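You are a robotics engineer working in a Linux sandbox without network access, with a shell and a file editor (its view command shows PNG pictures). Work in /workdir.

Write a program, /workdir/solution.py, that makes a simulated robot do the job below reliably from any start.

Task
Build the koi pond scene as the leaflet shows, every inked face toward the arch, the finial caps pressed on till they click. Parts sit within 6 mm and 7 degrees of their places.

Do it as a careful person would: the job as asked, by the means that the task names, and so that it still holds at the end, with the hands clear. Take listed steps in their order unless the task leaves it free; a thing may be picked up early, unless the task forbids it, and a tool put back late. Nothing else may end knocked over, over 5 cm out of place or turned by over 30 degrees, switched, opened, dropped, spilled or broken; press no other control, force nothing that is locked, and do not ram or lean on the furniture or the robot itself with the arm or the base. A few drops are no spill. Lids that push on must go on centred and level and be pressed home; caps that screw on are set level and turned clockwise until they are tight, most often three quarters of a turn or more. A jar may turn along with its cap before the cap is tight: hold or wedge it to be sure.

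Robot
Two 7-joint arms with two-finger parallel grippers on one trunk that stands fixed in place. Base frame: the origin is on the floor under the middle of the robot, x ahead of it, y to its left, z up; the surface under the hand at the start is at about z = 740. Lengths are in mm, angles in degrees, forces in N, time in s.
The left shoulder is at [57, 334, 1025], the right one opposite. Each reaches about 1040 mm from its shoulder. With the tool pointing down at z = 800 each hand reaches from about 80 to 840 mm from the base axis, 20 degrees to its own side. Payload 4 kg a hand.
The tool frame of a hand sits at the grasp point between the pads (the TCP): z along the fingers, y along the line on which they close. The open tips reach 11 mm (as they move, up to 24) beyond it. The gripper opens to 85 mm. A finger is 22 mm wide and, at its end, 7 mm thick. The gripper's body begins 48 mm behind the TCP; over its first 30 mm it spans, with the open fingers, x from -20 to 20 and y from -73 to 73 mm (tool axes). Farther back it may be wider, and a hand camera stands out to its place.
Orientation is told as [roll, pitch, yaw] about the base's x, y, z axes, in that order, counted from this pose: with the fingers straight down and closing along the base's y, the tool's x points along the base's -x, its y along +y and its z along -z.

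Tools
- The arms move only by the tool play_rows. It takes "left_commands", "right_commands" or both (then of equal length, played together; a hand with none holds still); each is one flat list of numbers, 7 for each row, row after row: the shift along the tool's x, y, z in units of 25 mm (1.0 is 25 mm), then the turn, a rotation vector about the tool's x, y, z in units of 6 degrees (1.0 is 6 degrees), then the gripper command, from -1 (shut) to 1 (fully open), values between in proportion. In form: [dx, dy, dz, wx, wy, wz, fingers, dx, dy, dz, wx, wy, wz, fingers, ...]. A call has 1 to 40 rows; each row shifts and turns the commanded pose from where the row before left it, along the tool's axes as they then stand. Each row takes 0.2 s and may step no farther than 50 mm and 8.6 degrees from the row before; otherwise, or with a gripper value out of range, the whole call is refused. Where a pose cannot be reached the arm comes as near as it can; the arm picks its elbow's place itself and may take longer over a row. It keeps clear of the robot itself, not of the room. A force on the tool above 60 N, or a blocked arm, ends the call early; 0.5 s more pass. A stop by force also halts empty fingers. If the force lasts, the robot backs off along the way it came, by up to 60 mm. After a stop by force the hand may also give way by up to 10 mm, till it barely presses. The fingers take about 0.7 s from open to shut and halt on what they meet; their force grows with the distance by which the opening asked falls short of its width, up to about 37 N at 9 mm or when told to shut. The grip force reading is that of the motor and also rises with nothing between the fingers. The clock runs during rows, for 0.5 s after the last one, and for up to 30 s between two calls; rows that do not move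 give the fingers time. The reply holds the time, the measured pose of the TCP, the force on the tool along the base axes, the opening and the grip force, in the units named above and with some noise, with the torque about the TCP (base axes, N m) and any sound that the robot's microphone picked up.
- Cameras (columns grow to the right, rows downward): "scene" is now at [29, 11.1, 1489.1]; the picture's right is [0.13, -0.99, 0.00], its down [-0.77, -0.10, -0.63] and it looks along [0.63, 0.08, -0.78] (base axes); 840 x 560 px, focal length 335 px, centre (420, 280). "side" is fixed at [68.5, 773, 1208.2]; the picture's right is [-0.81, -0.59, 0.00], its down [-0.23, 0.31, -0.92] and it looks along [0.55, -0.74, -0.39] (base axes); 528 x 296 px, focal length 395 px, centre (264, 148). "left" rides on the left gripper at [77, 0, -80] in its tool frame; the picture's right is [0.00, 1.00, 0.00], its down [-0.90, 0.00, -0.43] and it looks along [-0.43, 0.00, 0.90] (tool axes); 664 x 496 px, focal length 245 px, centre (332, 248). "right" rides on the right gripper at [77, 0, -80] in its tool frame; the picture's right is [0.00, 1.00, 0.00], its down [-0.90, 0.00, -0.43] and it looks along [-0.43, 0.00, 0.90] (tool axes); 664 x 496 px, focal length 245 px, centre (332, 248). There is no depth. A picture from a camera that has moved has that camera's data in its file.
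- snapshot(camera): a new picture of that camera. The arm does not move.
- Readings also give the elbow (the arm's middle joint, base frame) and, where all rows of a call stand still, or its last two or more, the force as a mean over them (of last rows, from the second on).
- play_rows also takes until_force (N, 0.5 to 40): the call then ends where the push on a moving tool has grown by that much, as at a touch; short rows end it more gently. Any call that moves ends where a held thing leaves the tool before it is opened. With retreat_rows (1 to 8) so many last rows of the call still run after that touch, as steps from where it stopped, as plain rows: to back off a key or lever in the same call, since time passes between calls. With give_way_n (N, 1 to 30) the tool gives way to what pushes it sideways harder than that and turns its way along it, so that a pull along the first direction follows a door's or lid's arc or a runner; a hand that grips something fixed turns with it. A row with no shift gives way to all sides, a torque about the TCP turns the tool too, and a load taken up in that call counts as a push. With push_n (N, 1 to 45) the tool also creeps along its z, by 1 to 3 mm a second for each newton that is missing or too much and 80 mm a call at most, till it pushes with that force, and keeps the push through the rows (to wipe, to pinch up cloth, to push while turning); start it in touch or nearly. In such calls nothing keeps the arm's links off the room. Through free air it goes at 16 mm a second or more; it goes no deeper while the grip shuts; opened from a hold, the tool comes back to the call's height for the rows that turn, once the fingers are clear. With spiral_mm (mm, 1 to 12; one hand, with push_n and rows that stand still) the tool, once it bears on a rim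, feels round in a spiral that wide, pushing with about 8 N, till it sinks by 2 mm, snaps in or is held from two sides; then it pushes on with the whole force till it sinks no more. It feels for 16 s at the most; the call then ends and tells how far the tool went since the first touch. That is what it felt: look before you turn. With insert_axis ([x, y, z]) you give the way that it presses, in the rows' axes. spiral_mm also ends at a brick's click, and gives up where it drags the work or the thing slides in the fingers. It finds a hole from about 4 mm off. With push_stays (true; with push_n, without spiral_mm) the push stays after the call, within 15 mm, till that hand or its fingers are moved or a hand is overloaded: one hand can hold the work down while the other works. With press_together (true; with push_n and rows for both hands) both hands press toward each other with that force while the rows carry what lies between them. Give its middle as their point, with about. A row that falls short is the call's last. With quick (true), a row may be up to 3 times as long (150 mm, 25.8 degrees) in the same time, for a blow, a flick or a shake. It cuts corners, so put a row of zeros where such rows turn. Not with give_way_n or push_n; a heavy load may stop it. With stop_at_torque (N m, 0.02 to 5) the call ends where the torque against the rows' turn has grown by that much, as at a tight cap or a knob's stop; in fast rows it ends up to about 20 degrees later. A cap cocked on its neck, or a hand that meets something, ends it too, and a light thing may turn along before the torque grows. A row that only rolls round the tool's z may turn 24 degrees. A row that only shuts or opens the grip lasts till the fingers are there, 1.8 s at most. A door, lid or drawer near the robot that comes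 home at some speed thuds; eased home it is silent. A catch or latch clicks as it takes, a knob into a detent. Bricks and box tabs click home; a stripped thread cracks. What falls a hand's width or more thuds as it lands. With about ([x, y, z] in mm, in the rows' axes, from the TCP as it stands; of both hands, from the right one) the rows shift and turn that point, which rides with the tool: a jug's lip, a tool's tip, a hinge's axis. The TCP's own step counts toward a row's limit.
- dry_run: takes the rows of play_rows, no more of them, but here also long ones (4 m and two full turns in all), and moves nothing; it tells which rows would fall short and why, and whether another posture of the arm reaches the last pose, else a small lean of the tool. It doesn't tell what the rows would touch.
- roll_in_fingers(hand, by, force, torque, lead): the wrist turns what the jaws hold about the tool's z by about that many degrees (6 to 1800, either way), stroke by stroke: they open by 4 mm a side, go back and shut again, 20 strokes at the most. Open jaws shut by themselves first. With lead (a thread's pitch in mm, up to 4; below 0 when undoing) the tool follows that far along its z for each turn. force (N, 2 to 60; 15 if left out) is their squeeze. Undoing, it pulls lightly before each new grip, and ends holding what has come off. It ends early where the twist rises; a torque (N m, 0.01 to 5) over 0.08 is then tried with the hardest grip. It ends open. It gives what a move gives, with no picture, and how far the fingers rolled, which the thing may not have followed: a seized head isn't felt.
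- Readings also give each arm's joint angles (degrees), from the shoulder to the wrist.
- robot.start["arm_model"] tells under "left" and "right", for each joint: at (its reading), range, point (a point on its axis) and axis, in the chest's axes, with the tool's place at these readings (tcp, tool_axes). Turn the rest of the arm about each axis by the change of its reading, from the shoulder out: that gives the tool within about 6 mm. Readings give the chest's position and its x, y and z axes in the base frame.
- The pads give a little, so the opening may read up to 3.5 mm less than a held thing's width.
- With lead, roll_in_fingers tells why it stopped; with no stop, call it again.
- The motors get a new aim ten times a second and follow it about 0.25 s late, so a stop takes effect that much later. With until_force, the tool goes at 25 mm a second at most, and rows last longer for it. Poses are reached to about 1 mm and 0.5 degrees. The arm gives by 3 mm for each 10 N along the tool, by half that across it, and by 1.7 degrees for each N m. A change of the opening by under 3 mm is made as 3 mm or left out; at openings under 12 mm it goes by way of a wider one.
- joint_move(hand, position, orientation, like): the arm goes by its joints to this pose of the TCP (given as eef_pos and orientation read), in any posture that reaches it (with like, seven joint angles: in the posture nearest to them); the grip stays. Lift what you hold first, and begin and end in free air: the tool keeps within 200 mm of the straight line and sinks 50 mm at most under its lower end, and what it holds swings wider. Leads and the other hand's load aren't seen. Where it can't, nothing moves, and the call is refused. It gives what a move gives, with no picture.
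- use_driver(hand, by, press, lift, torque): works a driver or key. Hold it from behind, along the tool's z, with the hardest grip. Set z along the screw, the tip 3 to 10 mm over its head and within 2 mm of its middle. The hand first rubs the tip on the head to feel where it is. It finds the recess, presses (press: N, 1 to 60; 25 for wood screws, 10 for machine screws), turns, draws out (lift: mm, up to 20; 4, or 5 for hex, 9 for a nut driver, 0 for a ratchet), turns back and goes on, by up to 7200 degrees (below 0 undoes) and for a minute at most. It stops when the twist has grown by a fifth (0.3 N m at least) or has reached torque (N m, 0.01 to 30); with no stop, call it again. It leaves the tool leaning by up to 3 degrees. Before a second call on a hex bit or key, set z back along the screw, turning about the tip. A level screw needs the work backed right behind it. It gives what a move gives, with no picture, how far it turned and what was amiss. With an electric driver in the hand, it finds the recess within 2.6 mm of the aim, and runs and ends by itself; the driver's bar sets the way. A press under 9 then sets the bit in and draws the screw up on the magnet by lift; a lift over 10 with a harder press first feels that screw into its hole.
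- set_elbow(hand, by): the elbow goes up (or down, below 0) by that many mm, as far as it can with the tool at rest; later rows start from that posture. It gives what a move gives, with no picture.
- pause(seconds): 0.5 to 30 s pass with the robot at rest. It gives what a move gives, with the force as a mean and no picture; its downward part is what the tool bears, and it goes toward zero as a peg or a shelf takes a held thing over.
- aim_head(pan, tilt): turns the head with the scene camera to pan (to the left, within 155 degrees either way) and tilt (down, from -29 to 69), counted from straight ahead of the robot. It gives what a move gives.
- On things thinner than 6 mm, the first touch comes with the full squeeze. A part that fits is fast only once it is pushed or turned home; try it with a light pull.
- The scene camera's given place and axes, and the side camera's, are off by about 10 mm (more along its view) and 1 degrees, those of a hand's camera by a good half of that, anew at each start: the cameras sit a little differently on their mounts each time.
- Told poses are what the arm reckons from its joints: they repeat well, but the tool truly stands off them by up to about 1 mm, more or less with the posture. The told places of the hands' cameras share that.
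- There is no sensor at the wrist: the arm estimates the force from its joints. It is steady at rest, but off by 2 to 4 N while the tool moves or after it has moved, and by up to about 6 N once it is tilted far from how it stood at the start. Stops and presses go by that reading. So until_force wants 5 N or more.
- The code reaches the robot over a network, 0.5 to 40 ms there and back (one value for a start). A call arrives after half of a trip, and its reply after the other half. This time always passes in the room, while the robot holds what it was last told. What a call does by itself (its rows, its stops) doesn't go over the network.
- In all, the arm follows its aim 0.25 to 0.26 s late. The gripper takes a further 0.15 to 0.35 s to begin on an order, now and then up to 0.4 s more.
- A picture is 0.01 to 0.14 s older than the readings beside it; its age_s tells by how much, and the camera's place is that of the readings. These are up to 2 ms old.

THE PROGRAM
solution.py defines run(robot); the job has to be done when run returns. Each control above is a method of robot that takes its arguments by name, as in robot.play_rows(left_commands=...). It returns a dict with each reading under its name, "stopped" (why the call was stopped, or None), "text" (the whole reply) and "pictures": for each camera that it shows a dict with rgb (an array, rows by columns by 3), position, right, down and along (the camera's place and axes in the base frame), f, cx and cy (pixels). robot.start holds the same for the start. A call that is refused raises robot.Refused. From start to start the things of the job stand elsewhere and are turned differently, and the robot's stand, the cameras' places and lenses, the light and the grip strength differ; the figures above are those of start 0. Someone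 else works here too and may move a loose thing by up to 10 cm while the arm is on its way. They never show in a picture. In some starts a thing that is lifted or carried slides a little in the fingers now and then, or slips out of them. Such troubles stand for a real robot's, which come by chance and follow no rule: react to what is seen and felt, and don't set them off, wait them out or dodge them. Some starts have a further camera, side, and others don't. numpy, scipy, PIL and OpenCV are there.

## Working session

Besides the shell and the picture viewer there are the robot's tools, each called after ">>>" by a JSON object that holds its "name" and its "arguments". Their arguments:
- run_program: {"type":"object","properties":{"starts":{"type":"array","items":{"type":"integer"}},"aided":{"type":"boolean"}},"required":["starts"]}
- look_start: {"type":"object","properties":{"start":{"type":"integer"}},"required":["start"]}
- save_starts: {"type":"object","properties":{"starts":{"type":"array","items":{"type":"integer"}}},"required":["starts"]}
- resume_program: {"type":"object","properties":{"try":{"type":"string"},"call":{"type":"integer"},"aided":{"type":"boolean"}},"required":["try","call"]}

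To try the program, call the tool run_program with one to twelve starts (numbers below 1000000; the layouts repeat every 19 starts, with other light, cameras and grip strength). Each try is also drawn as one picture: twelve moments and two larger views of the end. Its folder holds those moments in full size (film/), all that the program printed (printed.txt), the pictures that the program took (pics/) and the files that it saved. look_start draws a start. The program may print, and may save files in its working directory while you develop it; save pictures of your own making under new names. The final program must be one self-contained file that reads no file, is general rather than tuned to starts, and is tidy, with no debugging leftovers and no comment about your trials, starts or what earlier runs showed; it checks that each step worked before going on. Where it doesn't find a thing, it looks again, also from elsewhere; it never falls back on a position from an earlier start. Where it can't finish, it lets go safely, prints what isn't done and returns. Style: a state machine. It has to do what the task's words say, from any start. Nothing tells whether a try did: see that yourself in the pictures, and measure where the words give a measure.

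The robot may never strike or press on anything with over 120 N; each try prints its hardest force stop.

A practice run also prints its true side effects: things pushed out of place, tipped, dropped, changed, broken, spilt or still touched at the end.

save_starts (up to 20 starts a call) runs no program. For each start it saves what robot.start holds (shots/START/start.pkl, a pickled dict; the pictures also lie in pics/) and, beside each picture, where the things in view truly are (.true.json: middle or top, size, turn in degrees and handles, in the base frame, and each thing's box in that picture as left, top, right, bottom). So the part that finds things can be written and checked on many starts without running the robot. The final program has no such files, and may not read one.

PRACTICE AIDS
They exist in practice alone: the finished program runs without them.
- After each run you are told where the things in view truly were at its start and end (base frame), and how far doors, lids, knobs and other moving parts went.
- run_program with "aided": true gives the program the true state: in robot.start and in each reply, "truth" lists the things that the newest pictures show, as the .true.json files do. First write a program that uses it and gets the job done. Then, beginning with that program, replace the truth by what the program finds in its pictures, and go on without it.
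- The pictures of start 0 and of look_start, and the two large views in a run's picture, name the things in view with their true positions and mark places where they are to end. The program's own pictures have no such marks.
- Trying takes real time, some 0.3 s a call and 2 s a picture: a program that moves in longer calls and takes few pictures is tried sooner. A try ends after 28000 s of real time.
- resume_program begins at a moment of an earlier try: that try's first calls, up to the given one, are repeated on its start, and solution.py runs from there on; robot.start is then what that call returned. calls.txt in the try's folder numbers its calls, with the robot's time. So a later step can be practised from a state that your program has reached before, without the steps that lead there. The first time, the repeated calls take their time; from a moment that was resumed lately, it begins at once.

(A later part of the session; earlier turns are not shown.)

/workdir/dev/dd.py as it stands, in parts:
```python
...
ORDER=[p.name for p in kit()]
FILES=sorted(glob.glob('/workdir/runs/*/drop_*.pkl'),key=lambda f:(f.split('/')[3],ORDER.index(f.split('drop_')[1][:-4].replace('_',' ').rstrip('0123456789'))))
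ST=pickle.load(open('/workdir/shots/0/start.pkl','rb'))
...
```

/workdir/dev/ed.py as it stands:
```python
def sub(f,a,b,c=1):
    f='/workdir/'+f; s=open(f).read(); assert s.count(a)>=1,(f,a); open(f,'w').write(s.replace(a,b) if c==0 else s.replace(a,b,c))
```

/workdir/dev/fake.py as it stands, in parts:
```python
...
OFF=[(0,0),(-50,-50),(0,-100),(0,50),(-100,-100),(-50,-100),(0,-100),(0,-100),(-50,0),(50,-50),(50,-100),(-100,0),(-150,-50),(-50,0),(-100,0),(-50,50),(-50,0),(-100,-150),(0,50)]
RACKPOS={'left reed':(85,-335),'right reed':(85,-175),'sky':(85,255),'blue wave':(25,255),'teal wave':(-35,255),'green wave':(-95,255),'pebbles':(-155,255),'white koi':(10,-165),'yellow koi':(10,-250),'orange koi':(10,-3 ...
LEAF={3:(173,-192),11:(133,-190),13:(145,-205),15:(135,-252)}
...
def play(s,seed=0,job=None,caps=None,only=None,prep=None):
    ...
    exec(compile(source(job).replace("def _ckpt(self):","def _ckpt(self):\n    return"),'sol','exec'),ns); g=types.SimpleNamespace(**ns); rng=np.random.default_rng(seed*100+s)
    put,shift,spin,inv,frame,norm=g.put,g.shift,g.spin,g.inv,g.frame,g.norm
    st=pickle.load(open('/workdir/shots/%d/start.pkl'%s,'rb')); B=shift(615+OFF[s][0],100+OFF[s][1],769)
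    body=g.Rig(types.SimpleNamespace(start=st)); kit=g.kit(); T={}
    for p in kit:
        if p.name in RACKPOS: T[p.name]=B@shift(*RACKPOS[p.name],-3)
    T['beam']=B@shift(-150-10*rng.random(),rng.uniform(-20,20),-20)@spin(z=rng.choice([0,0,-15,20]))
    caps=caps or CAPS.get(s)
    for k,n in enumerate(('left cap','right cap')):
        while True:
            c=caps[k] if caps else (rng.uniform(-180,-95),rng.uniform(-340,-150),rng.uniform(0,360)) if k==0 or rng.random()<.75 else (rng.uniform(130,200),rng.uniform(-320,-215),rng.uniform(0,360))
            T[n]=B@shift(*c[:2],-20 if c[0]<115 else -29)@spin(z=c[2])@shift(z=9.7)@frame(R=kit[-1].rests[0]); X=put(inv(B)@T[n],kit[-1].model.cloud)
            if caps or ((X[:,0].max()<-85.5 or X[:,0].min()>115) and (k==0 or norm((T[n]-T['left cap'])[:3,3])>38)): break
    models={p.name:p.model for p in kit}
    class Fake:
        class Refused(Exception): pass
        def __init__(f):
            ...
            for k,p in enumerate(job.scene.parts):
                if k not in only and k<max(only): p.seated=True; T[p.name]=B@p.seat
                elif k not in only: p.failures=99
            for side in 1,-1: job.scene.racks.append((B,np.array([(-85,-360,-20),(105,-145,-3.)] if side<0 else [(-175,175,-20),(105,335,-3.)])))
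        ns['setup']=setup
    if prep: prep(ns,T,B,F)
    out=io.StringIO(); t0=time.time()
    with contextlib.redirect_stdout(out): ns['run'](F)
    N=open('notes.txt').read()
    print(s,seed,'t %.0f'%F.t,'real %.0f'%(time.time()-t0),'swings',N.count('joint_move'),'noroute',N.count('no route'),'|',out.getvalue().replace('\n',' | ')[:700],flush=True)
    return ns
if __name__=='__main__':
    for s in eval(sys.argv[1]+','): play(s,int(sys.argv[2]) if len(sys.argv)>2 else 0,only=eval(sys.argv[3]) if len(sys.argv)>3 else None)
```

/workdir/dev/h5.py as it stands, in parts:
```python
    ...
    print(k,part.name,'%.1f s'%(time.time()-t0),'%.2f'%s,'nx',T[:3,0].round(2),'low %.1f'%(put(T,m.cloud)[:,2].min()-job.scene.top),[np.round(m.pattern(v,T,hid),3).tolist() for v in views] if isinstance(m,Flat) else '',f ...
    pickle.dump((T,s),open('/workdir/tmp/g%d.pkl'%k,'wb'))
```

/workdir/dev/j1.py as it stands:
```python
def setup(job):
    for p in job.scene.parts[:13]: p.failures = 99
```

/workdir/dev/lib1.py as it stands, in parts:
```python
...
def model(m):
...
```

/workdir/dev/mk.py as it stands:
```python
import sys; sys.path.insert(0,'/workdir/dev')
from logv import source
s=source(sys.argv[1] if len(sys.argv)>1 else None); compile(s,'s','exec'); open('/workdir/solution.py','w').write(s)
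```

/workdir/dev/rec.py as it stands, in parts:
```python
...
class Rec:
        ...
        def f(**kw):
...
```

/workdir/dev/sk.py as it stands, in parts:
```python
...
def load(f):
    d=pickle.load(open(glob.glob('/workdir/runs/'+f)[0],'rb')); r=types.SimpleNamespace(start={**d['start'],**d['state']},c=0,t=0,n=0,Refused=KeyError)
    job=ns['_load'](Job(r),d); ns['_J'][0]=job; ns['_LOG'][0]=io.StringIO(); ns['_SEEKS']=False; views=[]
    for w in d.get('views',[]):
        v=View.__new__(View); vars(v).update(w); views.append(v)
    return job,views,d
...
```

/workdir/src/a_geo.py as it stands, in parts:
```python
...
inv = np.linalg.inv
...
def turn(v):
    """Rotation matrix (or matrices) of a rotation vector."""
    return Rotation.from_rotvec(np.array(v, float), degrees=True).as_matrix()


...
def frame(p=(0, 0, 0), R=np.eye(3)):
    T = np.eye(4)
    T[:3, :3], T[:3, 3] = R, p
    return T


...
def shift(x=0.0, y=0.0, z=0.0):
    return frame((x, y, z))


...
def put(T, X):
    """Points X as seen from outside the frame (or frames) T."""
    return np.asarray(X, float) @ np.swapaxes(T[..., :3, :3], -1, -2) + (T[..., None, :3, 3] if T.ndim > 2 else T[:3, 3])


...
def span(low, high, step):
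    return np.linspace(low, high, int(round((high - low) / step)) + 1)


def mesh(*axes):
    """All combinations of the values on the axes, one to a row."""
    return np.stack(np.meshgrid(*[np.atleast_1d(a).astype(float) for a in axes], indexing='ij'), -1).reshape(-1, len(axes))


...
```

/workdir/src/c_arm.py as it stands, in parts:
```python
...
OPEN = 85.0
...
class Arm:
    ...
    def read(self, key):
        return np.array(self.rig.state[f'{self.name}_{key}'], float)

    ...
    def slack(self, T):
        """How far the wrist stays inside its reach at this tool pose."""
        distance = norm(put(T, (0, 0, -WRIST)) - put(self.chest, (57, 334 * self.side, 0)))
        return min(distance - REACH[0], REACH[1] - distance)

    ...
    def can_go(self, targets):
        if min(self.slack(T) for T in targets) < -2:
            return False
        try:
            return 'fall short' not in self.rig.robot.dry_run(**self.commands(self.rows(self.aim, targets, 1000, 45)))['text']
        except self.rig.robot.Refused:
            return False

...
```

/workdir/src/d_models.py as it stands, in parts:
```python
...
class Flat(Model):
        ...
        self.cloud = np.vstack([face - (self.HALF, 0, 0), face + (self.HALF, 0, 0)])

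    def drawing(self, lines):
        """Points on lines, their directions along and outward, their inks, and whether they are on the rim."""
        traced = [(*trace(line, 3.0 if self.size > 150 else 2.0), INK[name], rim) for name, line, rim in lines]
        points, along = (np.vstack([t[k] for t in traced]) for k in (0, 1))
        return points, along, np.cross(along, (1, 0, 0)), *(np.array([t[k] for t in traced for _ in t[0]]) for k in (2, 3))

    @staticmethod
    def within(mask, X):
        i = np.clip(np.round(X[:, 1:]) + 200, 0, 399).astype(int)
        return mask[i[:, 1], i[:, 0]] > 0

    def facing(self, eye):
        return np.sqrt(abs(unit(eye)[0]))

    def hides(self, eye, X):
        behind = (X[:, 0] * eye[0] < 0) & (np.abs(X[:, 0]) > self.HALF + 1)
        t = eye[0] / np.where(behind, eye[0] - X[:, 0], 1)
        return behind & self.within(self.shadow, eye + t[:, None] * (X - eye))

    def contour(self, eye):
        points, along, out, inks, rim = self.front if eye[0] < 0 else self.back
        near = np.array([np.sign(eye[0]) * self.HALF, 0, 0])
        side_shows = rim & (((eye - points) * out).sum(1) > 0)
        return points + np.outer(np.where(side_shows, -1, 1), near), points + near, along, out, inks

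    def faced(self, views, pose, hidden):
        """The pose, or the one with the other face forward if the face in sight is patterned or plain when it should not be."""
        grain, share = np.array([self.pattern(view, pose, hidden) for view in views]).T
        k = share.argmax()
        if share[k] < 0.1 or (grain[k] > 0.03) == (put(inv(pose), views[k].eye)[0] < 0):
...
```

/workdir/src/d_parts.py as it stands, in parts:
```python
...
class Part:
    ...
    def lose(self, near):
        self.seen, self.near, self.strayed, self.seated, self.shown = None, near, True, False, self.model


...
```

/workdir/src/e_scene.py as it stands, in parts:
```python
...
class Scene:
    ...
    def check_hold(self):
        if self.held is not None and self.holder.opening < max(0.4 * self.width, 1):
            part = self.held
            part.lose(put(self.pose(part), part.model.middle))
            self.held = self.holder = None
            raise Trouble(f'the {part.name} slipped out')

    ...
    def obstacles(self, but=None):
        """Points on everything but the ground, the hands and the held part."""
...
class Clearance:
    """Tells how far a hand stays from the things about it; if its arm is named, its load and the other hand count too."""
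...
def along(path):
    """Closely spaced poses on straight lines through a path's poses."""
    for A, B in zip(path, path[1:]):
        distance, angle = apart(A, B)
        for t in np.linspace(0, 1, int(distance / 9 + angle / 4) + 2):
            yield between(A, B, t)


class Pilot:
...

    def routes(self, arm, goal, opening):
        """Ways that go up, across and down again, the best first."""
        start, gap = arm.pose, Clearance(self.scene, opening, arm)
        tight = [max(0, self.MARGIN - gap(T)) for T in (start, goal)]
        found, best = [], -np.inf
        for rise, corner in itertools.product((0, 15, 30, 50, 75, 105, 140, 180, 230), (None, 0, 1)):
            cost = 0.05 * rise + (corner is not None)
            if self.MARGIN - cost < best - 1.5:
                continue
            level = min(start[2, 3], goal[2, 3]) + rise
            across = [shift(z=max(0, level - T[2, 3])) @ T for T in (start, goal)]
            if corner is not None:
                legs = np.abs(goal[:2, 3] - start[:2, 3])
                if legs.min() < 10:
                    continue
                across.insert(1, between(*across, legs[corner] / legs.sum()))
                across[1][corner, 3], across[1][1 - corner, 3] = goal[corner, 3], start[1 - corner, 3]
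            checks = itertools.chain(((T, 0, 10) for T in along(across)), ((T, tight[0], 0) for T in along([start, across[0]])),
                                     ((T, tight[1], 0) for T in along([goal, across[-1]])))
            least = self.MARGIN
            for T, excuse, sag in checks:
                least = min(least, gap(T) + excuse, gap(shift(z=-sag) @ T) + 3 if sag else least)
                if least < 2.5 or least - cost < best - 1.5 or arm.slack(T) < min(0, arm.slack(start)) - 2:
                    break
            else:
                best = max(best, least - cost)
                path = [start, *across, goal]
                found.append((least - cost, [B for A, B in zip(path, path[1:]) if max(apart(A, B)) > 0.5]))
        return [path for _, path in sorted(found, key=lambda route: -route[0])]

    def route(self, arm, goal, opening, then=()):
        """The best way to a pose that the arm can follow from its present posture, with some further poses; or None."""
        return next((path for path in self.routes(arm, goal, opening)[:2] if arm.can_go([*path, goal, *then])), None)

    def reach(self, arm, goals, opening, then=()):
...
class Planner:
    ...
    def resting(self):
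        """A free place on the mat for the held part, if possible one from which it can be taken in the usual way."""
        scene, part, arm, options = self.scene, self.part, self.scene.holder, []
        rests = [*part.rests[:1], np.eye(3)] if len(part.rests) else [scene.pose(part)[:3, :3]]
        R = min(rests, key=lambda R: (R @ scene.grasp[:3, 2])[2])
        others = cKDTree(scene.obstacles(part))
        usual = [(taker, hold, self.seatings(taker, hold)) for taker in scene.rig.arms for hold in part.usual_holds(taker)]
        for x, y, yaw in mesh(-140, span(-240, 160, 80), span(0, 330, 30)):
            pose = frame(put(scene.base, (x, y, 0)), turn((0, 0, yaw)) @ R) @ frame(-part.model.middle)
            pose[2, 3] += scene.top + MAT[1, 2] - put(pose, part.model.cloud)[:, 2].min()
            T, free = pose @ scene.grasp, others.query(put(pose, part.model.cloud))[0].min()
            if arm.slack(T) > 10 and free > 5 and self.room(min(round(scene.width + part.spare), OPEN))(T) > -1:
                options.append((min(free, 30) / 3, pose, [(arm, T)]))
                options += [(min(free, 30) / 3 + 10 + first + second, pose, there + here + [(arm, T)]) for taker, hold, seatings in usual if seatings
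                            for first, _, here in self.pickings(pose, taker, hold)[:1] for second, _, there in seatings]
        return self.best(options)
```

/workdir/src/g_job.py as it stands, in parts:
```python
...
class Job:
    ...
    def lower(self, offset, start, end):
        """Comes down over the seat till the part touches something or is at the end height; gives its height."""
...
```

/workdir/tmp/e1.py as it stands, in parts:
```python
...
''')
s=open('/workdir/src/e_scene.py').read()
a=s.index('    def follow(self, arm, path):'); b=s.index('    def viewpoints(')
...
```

```bash
cd /workdir/dev; export OMP_NUM_THREADS=1; PYTHONPATH=.:$PYTHONPATH python - <<'EOF'
from ed import sub
sub('src/e_scene.py','''    def routes(self, arm, goal, opening):
        """Ways that go up, across and down again, the best first."""
        start, gap = arm.pose, Clearance(self.scene, opening, arm)
        tight''','''    def routes(self, arm, start, goal, gap):
        """Ways that go up, across and down again, the best first."""
        tight''')
sub('src/e_scene.py','''    def route(self, arm, goal, opening, then=()):
        """The best way to a pose that the arm can follow from its present posture, with some further poses; or None."""
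        return next((path for path in self.routes(arm, goal, opening)[:2] if arm.can_go([*path, goal, *then])), None)
''','''    @staticmethod
    def way_out(T, gap):
        """The nearest pose, beside this one or back along the fingers, from which the hand can rise."""
        least = min(gap(T) - 2, 5)
        asides = (frame(distance * way) @ T for distance in (0, 25, 50, 90) for way in (-T[:3, 2], *turn(mesh(0, 0, span(0, 315, 45)))[:, 0]))
        return next((aside for aside in asides if all(gap(P) > least for P in along([T, aside, shift(z=180) @ aside]))), T)

    def route(self, arm, goal, opening, then=()):
        """The best way to a pose that the arm can follow from its present posture, with some further poses; or None."""
        gap = Clearance(self.scene, opening, arm)
        paths = self.routes(arm, arm.pose, goal, gap)
        if not paths:
            start, end = self.way_out(arm.pose, gap), self.way_out(goal, gap)
            paths = [[start, *path, goal] for path in self.routes(arm, start, end, gap)]
        return next((path for path in paths[:2] if arm.can_go([*path, goal, *then])), None)
''')
sub('src/e_scene.py','''            T, free = pose @ scene.grasp, others.query(put(pose, part.model.cloud))[0].min()
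            if arm.slack(T) > 10 and free > 5 and self.room(min(round(scene.width + part.spare), OPEN))(T) > -1:
                options.append((min(free, 30) / 3, pose, [(arm, T)]))
                options += [(min(free, 30) / 3 + 10 + first''','''            T, free = pose @ scene.grasp, others.query(put(pose, part.model.cloud))[0].min()
            if arm.slack(T) > 10 and free > 5 and room(T) > -1:
                worth = (min(free, 30) + room(shift(z=50) @ T)) / 3
                options.append((worth, pose, [(arm, T)]))
                options += [(worth + 10 + first''')
sub('src/e_scene.py',"        others = cKDTree(scene.obstacles(part))\n","        others, room = cKDTree(scene.obstacles(part)), self.room(min(round(scene.width + part.spare), OPEN))\n")
sub('src/e_scene.py',"mesh(-140, span(-240, 160, 80), span(0, 330, 30))","mesh(-140, span(-280, 120, 80), span(0, 330, 30))")
EOF
python fake.py 11,3,13 0 "[13,14,15,16,17]" & python fake.py 17,12 ; wait
```

```text
11 0 t 295 real 45 swings 1 noroute 1 | The scene is built. | 
3 0 t 312 real 50 swings 3 noroute 16 | The scene is built. | 
17 0 t 776 real 113 swings 8 noroute 47 | The scene is built. | 
13 0 t 268 real 34 swings 2 noroute 7 | The scene is built. | 
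12 0 t 725 real 87 swings 2 noroute 16 | The scene is built. | 
```

```bash
cd /workdir/dev; export OMP_NUM_THREADS=1 OPENBLAS_NUM_THREADS=1; cat > fd.py <<'EOF'
"""drop recovery in the stand-in: python fd.py cases [layout]"""
from fake import *
ORDER=['left reed','right reed','sky','blue wave','orange koi','white koi','teal wave','yellow koi','red koi','green wave','left lily','right lily','pebbles','left post','right post','beam','left cap','right cap']
FILES=sorted(glob.glob('/workdir/runs/*/drop_*.pkl'),key=lambda f:(f.split('/')[3],ORDER.index(f.split('drop_')[1][:-4].replace('_',' ').rstrip('0123456789'))))
def one(k,s):
    d=pickle.load(open(FILES[k],'rb')); P=np.linalg.inv(d['base'])@pickle.load(open('/workdir/tmp/g%d.pkl'%k,'rb'))[0]; i=ORDER.index(d['part'])
    def prep(ns,T,B,F):
        def drop(f,n):
            J=ns['_J'][0]
            if J.about is None or ns['norm']((T[d['part']]-B@P)[:2,3])>60 and J.height>45 and not hasattr(f,'n'): f.n=1; return False
            if not hasattr(f,'n'): return False
            f.drop=None; T[d['part']]=B@P; lose=J.part.lose
            J.part.lose=lambda near,c=[0]:(lose(near if c[0] else ns['put'](B@P,J.part.model.middle)+(15,-20,40)),c.__setitem__(0,1)); return True
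        F.drop=drop
        setup=ns['setup']
        def setup2(job):
            setup(job)
            for p,(a,b) in zip(job.scene.parts[:i],d['parts']):
                if not b: p.seated=False; p.failures=99; T[p.name]=ns['shift'](z=-999)
        if DROPSET: ns['setup']=setup2
    print(k,d['part'],np.round(P[:3,3]),'nx',P[:3,0].round(2),end=' ')
    play(s,100+k,only=[i],prep=prep)
    N=open('notes.txt').read().split('slipped out')[-1]
    print('      ',' '.join(l.split()[2].lower() if l.split()[2]!='plan' else '('+' '.join(l.split()[3:5])+')' for l in N.split('\n')[1:] if len(l.split())>2 and (l.split()[2].isupper() or l.split()[2]=='plan'))[:400],flush=True)
DROPSET=True
if __name__=='__main__':
    for k in eval(sys.argv[1]): one(k,int(sys.argv[2]) if len(sys.argv)>2 else 0)
EOF
sed -i "s/out.getvalue().replace('\\\\n',' | ')\[:700\]/out.getvalue().split('Not done')[0].replace('Trouble: ','').replace('\\\\n',' | ')[:500],[p.name for k,p in enumerate(ns['_J'][0].scene.parts) if not p.seated and (not only or k in only)]/" fake.py; grep -n "Not done" fake.py | cut -c1-80; timeout 200 python fd.py "[1,2]"
```

```text
134:    print(s,seed,'t %.0f'%F.t,'real %.0f'%(time.time()-t0),'swings',N.count(
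1 sky [154. 138. -23.] nx [ 0.39 -0.01  0.92] 0 101 t 137 real 42 swings 1 noroute 5 | the sky slipped out. |  []
       locate plan (left faces) pick consider carry align insert release check finish
2 orange koi [  15. -106.   14.] nx [1.   0.01 0.01] 0 102 t 132 real 19 swings 0 noroute 0 | the orange koi slipped out. |  []
       locate plan (right usual) pick consider carry align insert release check finish
```

```bash
cd /workdir; python dev/mk.py j1.py; cd dev; export OMP_NUM_THREADS=1 OPENBLAS_NUM_THREADS=1; (python fd.py "[0]+list(range(3,20))" > ../tmp/fd.out 2>&1 &)
```

```text
(no output)
```

>>> {"name": "run_program", "arguments": {"starts": [3,11,15]}}

```text
start 3: the program ran to its end; ended at 355 s after 318 calls; force stops 0; side effects: none; picture: runs/019_start3/film.png
truly, at the start (base frame, mm): sky panel middle [700.0, 405.0, 822.0], turned -90.0 degrees; reed cutout middle [700.0, -24.0, 813.0], turned -90.0 degrees; reed cutout middle [700.0, -184.0, 813.0], turned -90.0 degrees; wave panel middle [640.0, 405.0, 794.0], turned -90.0 degrees; koi cutout middle [625.0, -185.0, 801.0], turned -90.0 degrees; koi cutout middle [625.0, -15.0, 801.0], turned -90.0 degrees; wave panel middle [580.0, 405.0, 786.0], turned -90.0 degrees; koi cutout middle [625.0, -99.0, 792.0], turned -90.0 degrees; koi cutout middle [550.0, -185.0, 792.0], turned -90.0 degrees; wave panel middle [520.0, 405.0, 778.0], turned -90.0 degrees; lily cutout middle [550.0, -20.0, 782.0], turned -90.0 degrees; lily cutout middle [550.0, -100.0, 782.0], turned -90.0 degrees; pebble panel middle [460.0, 405.0, 771.0], turned -90.0 degrees; arch post middle [700.0, -78.0, 829.0], turned -90.0 degrees; arch post middle [700.0, -132.0, 829.0], turned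 -90.0 degrees; arch beam middle [468.0, 150.0, 757.0], turned -90.0 degrees
truly, at the end (base frame, mm): sky panel middle [700.0, 405.0, 822.0], turned -90.0 degrees; reed cutout middle [700.0, -24.0, 813.0], turned -90.0 degrees; reed cutout middle [700.0, -184.0, 813.0], turned -90.0 degrees; wave panel middle [640.0, 405.0, 794.0], turned -90.0 degrees; koi cutout middle [625.0, -185.0, 801.0], turned -90.0 degrees; koi cutout middle [625.0, -15.0, 801.0], turned -90.0 degrees; wave panel middle [580.0, 405.0, 786.0], turned -90.0 degrees; koi cutout middle [625.0, -99.0, 792.0], turned -90.0 degrees; koi cutout middle [550.0, -185.0, 792.0], turned -90.0 degrees; wave panel middle [520.0, 405.0, 778.0], turned -90.0 degrees; lily cutout middle [550.0, -20.0, 782.0], turned -90.0 degrees; lily cutout middle [550.0, -100.0, 782.0], turned -90.0 degrees; pebble panel middle [460.0, 405.0, 771.0], turned -90.0 degrees; arch post middle [539.0, 51.0, 832.0], turned -90.0 degrees; arch post middle [539.0, 249.0, 832.0], turned -90.0 degrees; arch beam middle [539.0, 151.0, 892.0], turned -90.0 degrees
Trouble: there is no way to hold the right cap.
Trouble: there is no way to hold the right cap.
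Trouble: there is no way to hold the right cap.
Trouble: there is no way to hold the right cap.
Not done: left reed, right reed, sky, blue wave, orange koi, white koi, teal wave, yellow koi, red koi, green wave, left lily, right lily, pebbles, right cap

start 11: the program ran to its end; ended at 752 s after 552 calls; force stops 0; side effects: none; picture: runs/019_start11/film.png
truly, at the start (base frame, mm): sky panel middle [600.0, 355.0, 822.0], turned -90.0 degrees; reed cutout middle [600.0, -74.0, 813.0], turned -90.0 degrees; reed cutout middle [600.0, -234.0, 813.0], turned -90.0 degrees; wave panel middle [540.0, 355.0, 794.0], turned -90.0 degrees; koi cutout middle [525.0, -235.0, 801.0], turned -90.0 degrees; koi cutout middle [525.0, -65.0, 801.0], turned -90.0 degrees; wave panel middle [480.0, 355.0, 786.0], turned -90.0 degrees; koi cutout middle [525.0, -150.0, 792.0], turned -90.0 degrees; koi cutout middle [450.0, -235.0, 792.0], turned -90.0 degrees; wave panel middle [420.0, 355.0, 778.0], turned -90.0 degrees; lily cutout middle [450.0, -70.0, 782.0], turned -90.0 degrees; lily cutout middle [450.0, -150.0, 782.0], turned -90.0 degrees; pebble panel middle [360.0, 355.0, 771.0], turned -90.0 degrees; arch post middle [600.0, -128.0, 829.0], turned -90.0 degrees; arch post middle [600.0, -182.0, 829.0], turned -90.0 degrees; arch beam middle [368.0, 100.0, 757.0], turned -90.0 degrees
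truly, at the end (base frame, mm): sky panel middle [600.0, 355.0, 822.0], turned -90.0 degrees; reed cutout middle [600.0, -74.0, 813.0], turned -90.0 degrees; reed cutout middle [600.0, -234.0, 813.0], turned -90.0 degrees; wave panel middle [540.0, 355.0, 794.0], turned -90.0 degrees; koi cutout middle [525.0, -235.0, 801.0], turned -90.0 degrees; koi cutout middle [525.0, -65.0, 801.0], turned -90.0 degrees; wave panel middle [480.0, 355.0, 786.0], turned -90.0 degrees; koi cutout middle [525.0, -149.0, 792.0], turned -90.0 degrees; koi cutout middle [450.0, -235.0, 792.0], turned -90.0 degrees; wave panel middle [420.0, 355.0, 778.0], turned -90.0 degrees; lily cutout middle [450.0, -70.0, 782.0], turned -90.0 degrees; lily cutout middle [450.0, -150.0, 782.0], turned -90.0 degrees; pebble panel middle [360.0, 355.0, 771.0], turned -90.0 degrees; arch post middle [439.0, 2.0, 832.0], turned -90.0 degrees; arch post middle [439.0, 200.0, 832.0], turned -90.0 degrees; arch beam middle [439.0, 101.0, 892.0], turned -90.0 degrees
Trouble: the right cap does not find its peg.
Trouble: the right cap is not to be seen.
Not done: left reed, right reed, sky, blue wave, orange koi, white koi, teal wave, yellow koi, red koi, green wave, left lily, right lily, pebbles

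start 15: the program ran to its end; ended at 489 s after 357 calls; force stops 4, the hardest at 76 N; side effects: none; picture: runs/019_start15/film.png
truly, at the start (base frame, mm): sky panel middle [650.0, 405.0, 822.0], turned -90.0 degrees; reed cutout middle [650.0, -25.0, 813.0], turned -90.0 degrees; reed cutout middle [650.0, -185.0, 813.0], turned -90.0 degrees; wave panel middle [590.0, 405.0, 794.0], turned -90.0 degrees; koi cutout middle [575.0, -185.0, 801.0], turned -90.0 degrees; koi cutout middle [575.0, -15.0, 801.0], turned -90.0 degrees; wave panel middle [530.0, 405.0, 786.0], turned -90.0 degrees; koi cutout middle [575.0, -100.0, 792.0], turned -90.0 degrees; koi cutout middle [500.0, -185.0, 792.0], turned -90.0 degrees; wave panel middle [470.0, 405.0, 778.0], turned -90.0 degrees; lily cutout middle [500.0, -20.0, 782.0], turned -90.0 degrees; lily cutout middle [500.0, -100.0, 782.0], turned -90.0 degrees; pebble panel middle [410.0, 405.0, 771.0], turned -90.0 degrees; arch post middle [650.0, -78.0, 829.0], turned -90.0 degrees; arch post middle [650.0, -132.0, 829.0], turned -90.0 degrees; arch beam middle [418.0, 150.0, 757.0], turned -90.0 degrees
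truly, at the end (base frame, mm): sky panel middle [650.0, 405.0, 822.0], turned -90.0 degrees; reed cutout middle [650.0, -25.0, 813.0], turned -90.0 degrees; reed cutout middle [650.0, -185.0, 813.0], turned -90.0 degrees; wave panel middle [590.0, 405.0, 794.0], turned -90.0 degrees; koi cutout middle [575.0, -185.0, 801.0], turned -90.0 degrees; koi cutout middle [575.0, -15.0, 801.0], turned -90.0 degrees; wave panel middle [530.0, 405.0, 786.0], turned -90.0 degrees; koi cutout middle [575.0, -100.0, 792.0], turned -90.0 degrees; koi cutout middle [500.0, -185.0, 792.0], turned -90.0 degrees; wave panel middle [470.0, 405.0, 778.0], turned -90.0 degrees; lily cutout middle [500.0, -20.0, 782.0], turned -90.0 degrees; lily cutout middle [500.0, -100.0, 782.0], turned -90.0 degrees; pebble panel middle [410.0, 405.0, 771.0], turned -90.0 degrees; arch post middle [490.0, 49.0, 832.0], turned -90.0 degrees; arch post middle [488.0, 247.0, 832.0], turned -89.0 degrees; arch beam middle [489.0, 148.0, 892.0], turned -89.0 degrees
Trouble: there is no way to the seat of the right cap.
Not done: left reed, right reed, sky, blue wave, orange koi, white koi, teal wave, yellow koi, red koi, green wave, left lily, right lily, pebbles
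```

```bash
cd /workdir; cat tmp/fd.out | cut -c1-420; grep -h "leaflet" runs/019_start*/notes.txt | cut -c1-120; sed -n '/LOCATE left cap/,$p' runs/019_start15/notes.txt | cut -c1-235 | head -120
```

```text
0 right reed [  96. -172.    2.] nx [ 0.28  0.01 -0.96] 0 100 t 165 real 33 swings 1 noroute 8 | the right reed slipped out. |  []
       locate plan (right edges) pick consider present hand_over consider carry align insert release check finish
3 teal wave [ -8. 110.   7.] nx [ 0.4  -0.02 -0.91] 0 103 t 175 real 35 swings 1 noroute 5 | the teal wave slipped out. |  []
       locate plan (left edges) pick consider present hand_over consider carry align insert release check finish
4 yellow koi [-33.  31.   1.] nx [0.01 0.01 1.  ] 0 104 t 183 real 28 swings 2 noroute 6 | the yellow koi slipped out. |  []
       locate plan (right edges) pick consider present hand_over consider carry align insert release check finish
5 red koi [ -18. -273.   11.] nx [ 1.   -0.01  0.01] 0 105 t 130 real 21 swings 0 noroute 0 | the red koi slipped out. |  []
       locate plan (right usual) pick consider carry align insert release check finish
6 green wave [-23.   1.   4.] nx [ 0.03  0.   -1.  ] 0 106 t 141 real 26 swings 0 noroute 0 | the green wave slipped out. | there is no way to hold the green wave. | there is no way to hold the green wave. | there is no way to hold the green wave. | there is no way to hold the green wave. |  ['green wave']
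       locate plan recover locate plan recover locate plan recover locate plan recover finish
7 left lily [ -62. -247.   -3.] nx [-1.   -0.06 -0.07] 0 107 t 145 real 23 swings 1 noroute 1 | the left lily slipped out. |  []
       locate plan (right usual) pick consider carry align insert release check finish
8 right lily [-44. -96.   4.] nx [ 0.05  0.2  -0.98] 0 108 t 368 real 91 swings 10 noroute 49 | the right lily slipped out. | the free hand cannot see the seat. | the free hand cannot see the seat. | the free hand cannot see the seat. |  []
       locate plan (right edges) pick consider present hand_over consider carry align recover present hand_over consider present hand_over consider carry align recover consider carry align recover present hand_over consider present hand_over consider carry align insert release check finish
9 right post [ -57. -134.  -13.] nx [-0.    0.02 -1.  ] 0 109 t 162 real 23 swings 1 noroute 1 | the right post slipped out. |  []
       locate plan (right faces) pick consider carry align insert release check finish
10 left reed [ 39. -18.   1.] nx [ 0.   -0.02  1.  ] 0 110 t 163 real 31 swings 2 noroute 6 | the left reed slipped out. |  []
       locate plan (left edges) pick consider present hand_over consider carry align insert release check finish
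/workdir/dev/fake.py:120: UserWarning: Gimbal lock detected. Setting third angle to zero since it is not possible to uniquely determine all angles.
  def call(**kw): r.c+=1; x=getattr(F,name)(**kw); r.t=F.t; r.n+=name=='snapshot'; return x
11 blue wave [ 28. 180.   8.] nx [-1.    0.01 -0.02] 0 111 t 237 real 67 swings 6 noroute 14 | the blue wave slipped out. |  []
       locate plan (left faces) pick consider present hand_over consider present hand_over consider carry align insert release check finish
12 white koi [  38. -135.  -12.] nx [ 0.06 -0.52 -0.85] 0 112 t 146 real 48 swings 0 noroute 2 | the white koi slipped out. | there is no way to hold the white koi. | there is no way to hold the white koi. | there is no way to hold the white koi. | there is no way to hold the white koi. |  ['white koi']
       locate plan recover locate plan recover locate plan recover locate plan recover finish
13 teal wave [ 1.  6. 14.] nx [ 0.81  0.3  -0.51] 0 113 t 140 real 29 swings 0 noroute 0 | the teal wave slipped out. |  []
       locate plan (left usual) pick consider carry align insert release check finish
14 yellow koi [ -13. -127.  -13.] nx [ 0.38 -0.22  0.9 ] 0 114 t 145 real 29 swings 0 noroute 0 | the yellow koi slipped out. |  []
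       locate plan (left faces) pick consider carry align insert release check finish
15 green wave [-71.  76.   0.] nx [0.08 0.   1.  ] 0 115 t 192 real 43 swings 2 noroute 8 | the green wave slipped out. |  []
       locate plan (left edges) pick consider present hand_over consider carry align insert release check finish
16 left lily [ -47. -177.    0.] nx [-0.13  0.13 -0.98] 0 116 t 186 real 33 swings 2 noroute 10 | the left lily slipped out. |  []
       locate plan (right edges) pick consider present hand_over consider carry align insert release check finish
17 pebbles [-128.  210.    1.] nx [ 0.14 -0.   -0.99] 0 117 t 187 real 32 swings 2 noroute 7 | the pebbles slipped out. |  []
       locate plan (left edges) pick consider present hand_over consider carry align insert release check finish
18 left post [ -78. -187.    5.] nx [ 0.04  0.03 -1.  ] 0 118 t 130 real 25 swings 1 noroute 1 | the left post slipped out. | Traceback (most recent call last): |   File "sol", line 2197, in run |   File "sol", line 2199, in main |   File "sol", line 1697, in run |   File "sol", line 2123, in g |   File "sol", line 1842, in pick |   File "sol", line 1821, in before | ValueError: matmul: Input operand 0 does not have 
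       locate plan (left faces) pick
19 right post [ -79. -186.    4.] nx [ 0.02  0.04 -1.  ] 0 119 t 125 real 22 swings 1 noroute 1 | the right post slipped out. | Traceback (most recent call last): |   File "sol", line 2197, in run |   File "sol", line 2199, in main |   File "sol", line 1697, in run |   File "sol", line 2123, in g |   File "sol", line 1842, in pick |   File "sol", line 1821, in before | ValueError: matmul: Input operand 0 does not hav
       locate plan (right faces) pick
  40   40.8     match leaflet 1 0.20 [ 116.88 -269.62  -29.71    0.06   29.98    0.05]
  40   40.8     match leaflet 1 0.22 [ 116.93 -237.44  -29.82    0.05   29.99   -0.04]
  40   40.8     match leaflet 1 0.22 [ 116.7  -220.06  -29.74    0.09   29.97   -0.41]
  40   40.8     match leaflet 1 0.36 [ 116.81 -182.64  -29.77    0.12   30.     -0.45]
  40   40.8     match leaflet 1 0.33 [ 210.93 -172.18  -29.26   -0.06   29.96   -1.81]
  40   40.8     match leaflet 1 0.52 [ 212.79 -114.36  -29.95    0.57   29.97   -0.95]
  40   40.8     match leaflet 1 0.59 [213.09 -94.72 -29.94   0.83  30.04  -0.96]
  44   48.6     match leaflet 1 0.35 [ 146.39 -261.99  -28.34    1.55   29.43    3.35]
  44   48.6     match leaflet 1 0.42 [ 142.49 -260.37  -28.21    0.66   29.92   -3.23]
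  44   48.6     match leaflet 1 0.28 [ 143.79 -235.41  -27.9    -0.67   29.97   -4.18]
  44   48.6     match leaflet 1 0.29 [ 146.5  -194.65  -29.      1.38   29.97   -2.77]
  44   48.6     match leaflet 1 0.36 [ 148.79 -148.83  -27.61    0.37   30.     -3.14]
  44   48.6     match leaflet 1 0.38 [ 118.28 -116.07  -30.45    0.18   30.05    0.08]
  44   48.6     match leaflet 1 0.72 [ 151.71 -104.69  -29.68    1.95   29.85   -2.18]
  44   48.4     match leaflet 1 0.18 [ 115.1  -294.79  -28.62   -0.1    30.05    0.11]
  44   48.4     match leaflet 1 0.26 [ 174.74 -233.52  -27.68   -1.84   29.92    2.75]
  44   48.4     match leaflet 1 0.38 [ 172.05 -203.86  -27.99   -1.21   29.97    1.85]
  44   48.4     match leaflet 1 0.80 [ 171.57 -193.22  -28.41   -0.46   30.      2.28]
 194  227.9 LOCATE left cap  real 384
 201  240.2   look right #36 0 17 [565.12 150.17 768.07  -0.06] err [ 0.12  0.05 -0.23] q [-13  49 -52  92  29  73 134]
 205  243.6   look right #37 0 20 [565.12 150.17 768.07  -0.06] err [ 0.11  0.1  -0.11] q [-39  42 -74 126  57  42 164]
 205  243.6     seek cap 2 0.80 [-128.62 -337.35   -9.68  120.09   14.27 -120.09] low 0.6 real 409
 205  243.6 PLAN left cap  real 409
 205  243.6   plan left usual w 19.4 off 0 tips [ 3.04  0.   11.71] z [ 0.46  0.11 -0.88] part [-128.62 -337.35   -9.68  120.09   14.27 -120.09]
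 205  243.6 PICK left cap  real 410
 211  251.5   look left #38 115 188 [565.09 150.22 768.07  -0.07] err [-0.42 -0.5   0.28] q [ 97  97 122  73  92 -96 -38]
 211  251.5     match cap 1 0.76 [-129.46 -337.69   -9.67  120.78   13.03 -120.78]
 213  254.2     play_rows left {'until_force': 12} None [] F [0.0, -1.1, -0.8] op 27.9 z 776.5 q [ 98 102 118  75  88 -92 -38]
 214  255.5     grip left 0 19.6 25.4
 215  256.8 CONSIDER left cap [ -53.94 -436.75 -118.41  120.61   12.75 -121.48] real 435
 215  256.8   about -75
 215  256.8 CARRY left cap [ 407.91 -165.14 -118.41   71.18   67.63  -71.86] real 435
 219  267.7 FEEL left cap [ 0.74  1.28 23.02 -0.13  0.09  0.06] real 464
 221  268.7   look left #39 172 179 [565.09 150.25 767.99  -0.09] err [ 0.2  -0.4   0.29] q [  0  43  44 114 106 -98 -21]
 223  272.7     play_rows left {'until_force': 6} stopped in row 12 (left hand): the force on the tool changed by as much as was asked; the  [] F [-2.9, 2.9, 0.5] op 19.6 z 925.7 q [ -1  46  42 115 105 -98 -18]
 223  272.7 PRESS left cap [ 1.24  0.04  4.11  0.23 -0.32  0.02] real 479
 224  275.9     play_rows left {'until_force': 25} stopped in row 14 (left hand): the force on the tool changed by as much as was asked; the  ['heard: snap'] F [-1.0, 2.0, 1.3] op 19.6 z 920.4 q [ -2  46  41 115 105 -97 -17]
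 225  276.6 RELEASE left cap [ 0.72 -0.45 -0.9   0.18 -0.61 -0.07] real 494
 226  277.9     grip left 29.1 28.9 0.2
 227  279.2 CHECK left cap  real 501
 229  280.2   look left #40 177 187 [565.1  150.22 768.    -0.09] err [ 0.29 -0.32  0.32] q [ -1  42  43 114 107 -97 -22]
 229  280.2     match cap 1 0.76 [-75.96  97.58 128.57   0.     0.     0.  ]
 229  280.2     match cap 1 0.54 [-76.08  98.14 140.77   0.     0.     0.  ]
 229  280.2 LOCATE right cap  real 503
 229  280.2 SEARCH right cap  real 503
 233  284.8   look right #41 122 145 [565.1  150.15 768.    -0.09] err [ 0.19  0.44 -0.37] q [ 16  38 -60  88  33  74 100]
 233  284.8     seek cap 1 0.62 [-81.48 114.03 -10.3   98.64  44.26 -98.64] low -0.0 real 512
 233  284.8 LOCATE right cap  real 512
 239  295.1     play_rows left {} stopped in row 4 (left hand): the force on the tool passed its limit at 76 N (the readings [] F [0.9, 1.2, 0.5] op 30.8 z 915.9 q [ 20  48  36  70 151 -95   2]
 243  299.1     play_rows left {} stopped in row 5 (left hand): the force on the tool passed its limit at 66 N (the readings [] F [2.0, 0.9, 5.3] op 30.8 z 916.2 q [ 20  48  36  70 151 -96   2]
 249  319.7     joint_move left {} None [] F [-1.7, 0.2, -0.1] op 28.9 z 1087.6 q [-63  12 -35  94 -16  89 120]
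 252  326.1     play_rows left {} stopped in row 5 (left hand): the force on the tool passed its limit at 65 N (the readings ['heard: pop'] F [0.8, 2.2, 6.1] op 29.6 z 916.1 q [-18  53 -46  68  19  91 142]
 254  328.4     play_rows left {} None ['heard: snap'] F [-0.6, 0.6, -0.1] op 28.9 z 955.4 q [-18  50 -47  65  18  97 142]
 258  332.1     play_rows left {} stopped in row 5 (left hand): the force on the tool passed its limit at 61 N (the readings ['heard: pop'] F [-0.4, 0.3, 6.6] op 29.2 z 915.6 q [-18  53 -46  68  19  91 142]
 265  340.3   look left #42 222 236 [564.79 150.24 768.09   0.  ] err [0.6  0.02 0.48] q [  0  21 -35 116  33  47  84]
 265  340.3 SEARCH right cap  real 606
 271  348.4   look right #43 126 145 [564.75 150.22 768.11   0.01] err [ 0.23  0.34 -0.01] q [ 15  39 -62  88  34  75  99]
 271  348.4     seek cap 1 0.59 [-83.5  114.37 -10.32  89.92  53.14 -89.92] low -0.0 real 616
 275  353.4   look right #44 221 241 [564.77 150.33 768.13   0.08] err [ 0.13  0.07 -0.32] q [  6  60 -55  42  44  93 141]
 275  353.4     seek cap 1 0.69 [ 167.86 -294.81  -10.32   80.2    61.5   -80.2 ] low -0.0 real 622
 275  353.4 LOCATE right cap  real 622
 279  356.5   look right #45 0 7 [564.77 150.33 768.13   0.08] err [ 0.06  0.05 -0.38] q [  4  70 -51  33  46  90 151]
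 281  356.5     no route right [ 154.87 -321.09   64.99] slack 91
 283  356.5     no route right [ 152.67 -324.24   92.54] slack 57
 287  360.7   look right #46 111 127 [564.78 150.4  768.15   0.1 ] err [ 0.11  0.02 -0.39] q [-16  67 -70  66  62  70 176]
 287  360.7     seek cap 2 0.76 [ 173.27 -296.71  -19.7    78.78   62.61  -78.78] low -9.4 real 634
 287  360.7 PLAN right cap  real 634
 287  360.7   plan right usual w 19.4 off 0 tips [ 4.44  0.   12.34] z [ 0.08  0.33 -0.94] part [ 173.27 -296.71  -19.7    78.78   62.61  -78.78]
 287  360.7 PICK right cap  real 635
 289  360.7     no route right [ 168.63 -316.72   58.41] slack 71
 293  382.3     joint_move right {} None [] F [0.5, 2.5, 1.3] op 85.2 z 1087.6 q [ -68   -8  -41  108  -24   68 -119]
 299  391.3   look right #47 0 25 [564.78 150.4  768.15   0.1 ] err [ 0.14  0.16 -0.37] q [  -9   65  -40   52   20   62 -120]
 299  391.3     match cap 1 0.84 [ 172.81 -296.03  -19.7    78.12   63.12  -78.12]
 301  394.2     play_rows right {'until_force': 12} None [] F [0.5, 1.7, -0.2] op 28.9 z 766.4 q [  -8   70  -38   53   20   57 -118]
 302  395.5     grip right 0 20.0 25.6
 303  396.9 CONSIDER right cap [ 255.5   188.84 -130.34   20.     87.91  -20.92] real 672
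 303  396.9   about 105
 303  396.9 CARRY right cap [-255.5  -188.84 -130.34 -112.15   25.52  112.94] real 672
 305  396.9     no route right [ -71.31 -116.5   174.55] slack 214
 310  406.9 RECOVER right cap there is no way to the seat of the right cap [-336.42  207.82  172.48 -112.12   25.4   112.99] real 697
 310  406.9 SET_DOWN right cap [-336.42  207.82  172.48 -112.12   25.4   112.99] real 697
 313  419.8     play_rows right {'until_force': 6} stopped in row 11 (right hand): the force on the tool changed by as much as was asked; the [] F [0.4, 0.2, 0.9] op 20.0 z 775.4 q [ -2  60 -51  91  30  56 -84]
 314  421.1     grip right 29.5 30.0 0.0
 315  423.1 LOCATE right cap  real 734
 321  431.6   look right #48 55 78 [564.69 150.24 768.17   0.11] err [0.33 0.38 0.03] q [  62   54   64   80  -48   93 -176]
 325  435.2   look right #49 141 169 [564.63 150.15 768.21   0.11] err [ 0.27  0.08 -0.05] q [  71   32   54  120  -54   41 -106]
 325  435.2     seek cap 2 0.76 [-152.57 -194.31  -10.38   24.3    87.6   -24.3 ] low -0.1 real 755
 325  435.2 PLAN right cap  real 755
 325  435.2   plan left usual w 19.4 off 0 tips [ 4.44  0.   12.34] z [-0.29  0.18 -0.94] part [-152.57 -194.31  -10.38   24.3    87.6   -24.3 ]
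 325  435.2 PICK right cap  real 759
 332  452.9   look left #50 72 87 [564.63 150.11 768.18   0.13] err [-0.19 -0.12  0.3 ] q [ 36  58 -18  58   9  86 -20]
 332  452.9     match cap 1 0.89 [-153.47 -193.8   -10.35   23.62   87.73  -23.62]
 334  456.0     play_rows left {'until_force': 12} None [] F [-0.5, -0.9, 1.3] op 28.3 z 776.0 q [ 36  62 -17  60  10  79 -20]
 335  457.3     grip left 0 20.0 26.2
 336  459.3 CONSIDER right cap [ -71.75   97.82 -119.51  100.93   41.66 -101.07] real 795
 336  459.3   about -90
 336  459.3 CARRY right cap [  94.62  -75.92 -119.51  -46.58   80.92   46.51] real 795
 340  468.8 FEEL right cap [ 0.6  -0.48 22.02  0.32 -0.25  0.16] real 818
 342  469.8   look left #51 0 0 [564.63 150.11 768.18   0.13] err [-0.33 -0.37 -0.04] q [-45  75 -75 109  -2  27  92]
 346  475.1     play_rows left {'until_force': 6} stopped in row 11 (left hand): the force on the tool changed by as much as was asked; the  [] F [-2.4, 1.2, 1.3] op 20.0 z 922.3 q [-44  78 -74 109  -1  27  94]
 346  475.1 PRESS right cap [ 0.17  0.05  2.69 -0.15 -0.45  0.14] real 831
 347  477.6     play_rows left {'until_force': 25} stopped in row 10 (left hand): the force on the tool changed by as much as was asked; the  ['heard: snap'] F [-1.9, 1.0, -2.2] op 20.0 z 919.4 q [-44  76 -73 109  -1  26  92]
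 348  478.3 RELEASE right cap [ 0.21 -0.06  0.67  0.16  0.55  0.09] real 841
 349  480.4     grip left 29.5 30.0 0.1
 350  481.8 CHECK right cap  real 849
 352  482.8   look left #52 0 0 [564.63 150.11 768.18   0.13] err [-0.34 -0.37 -0.04] q [-45  76 -76 108  -2  28  92]
 352  482.8     match cap 1 0.71 [ -75.04 -102.02  130.25    0.      0.      0.  ]
 352  482.8     match cap 1 0.44 [-74.79 -98.06 136.7    0.     0.     0.  ]
 352  482.8 FINISH   real 850
```

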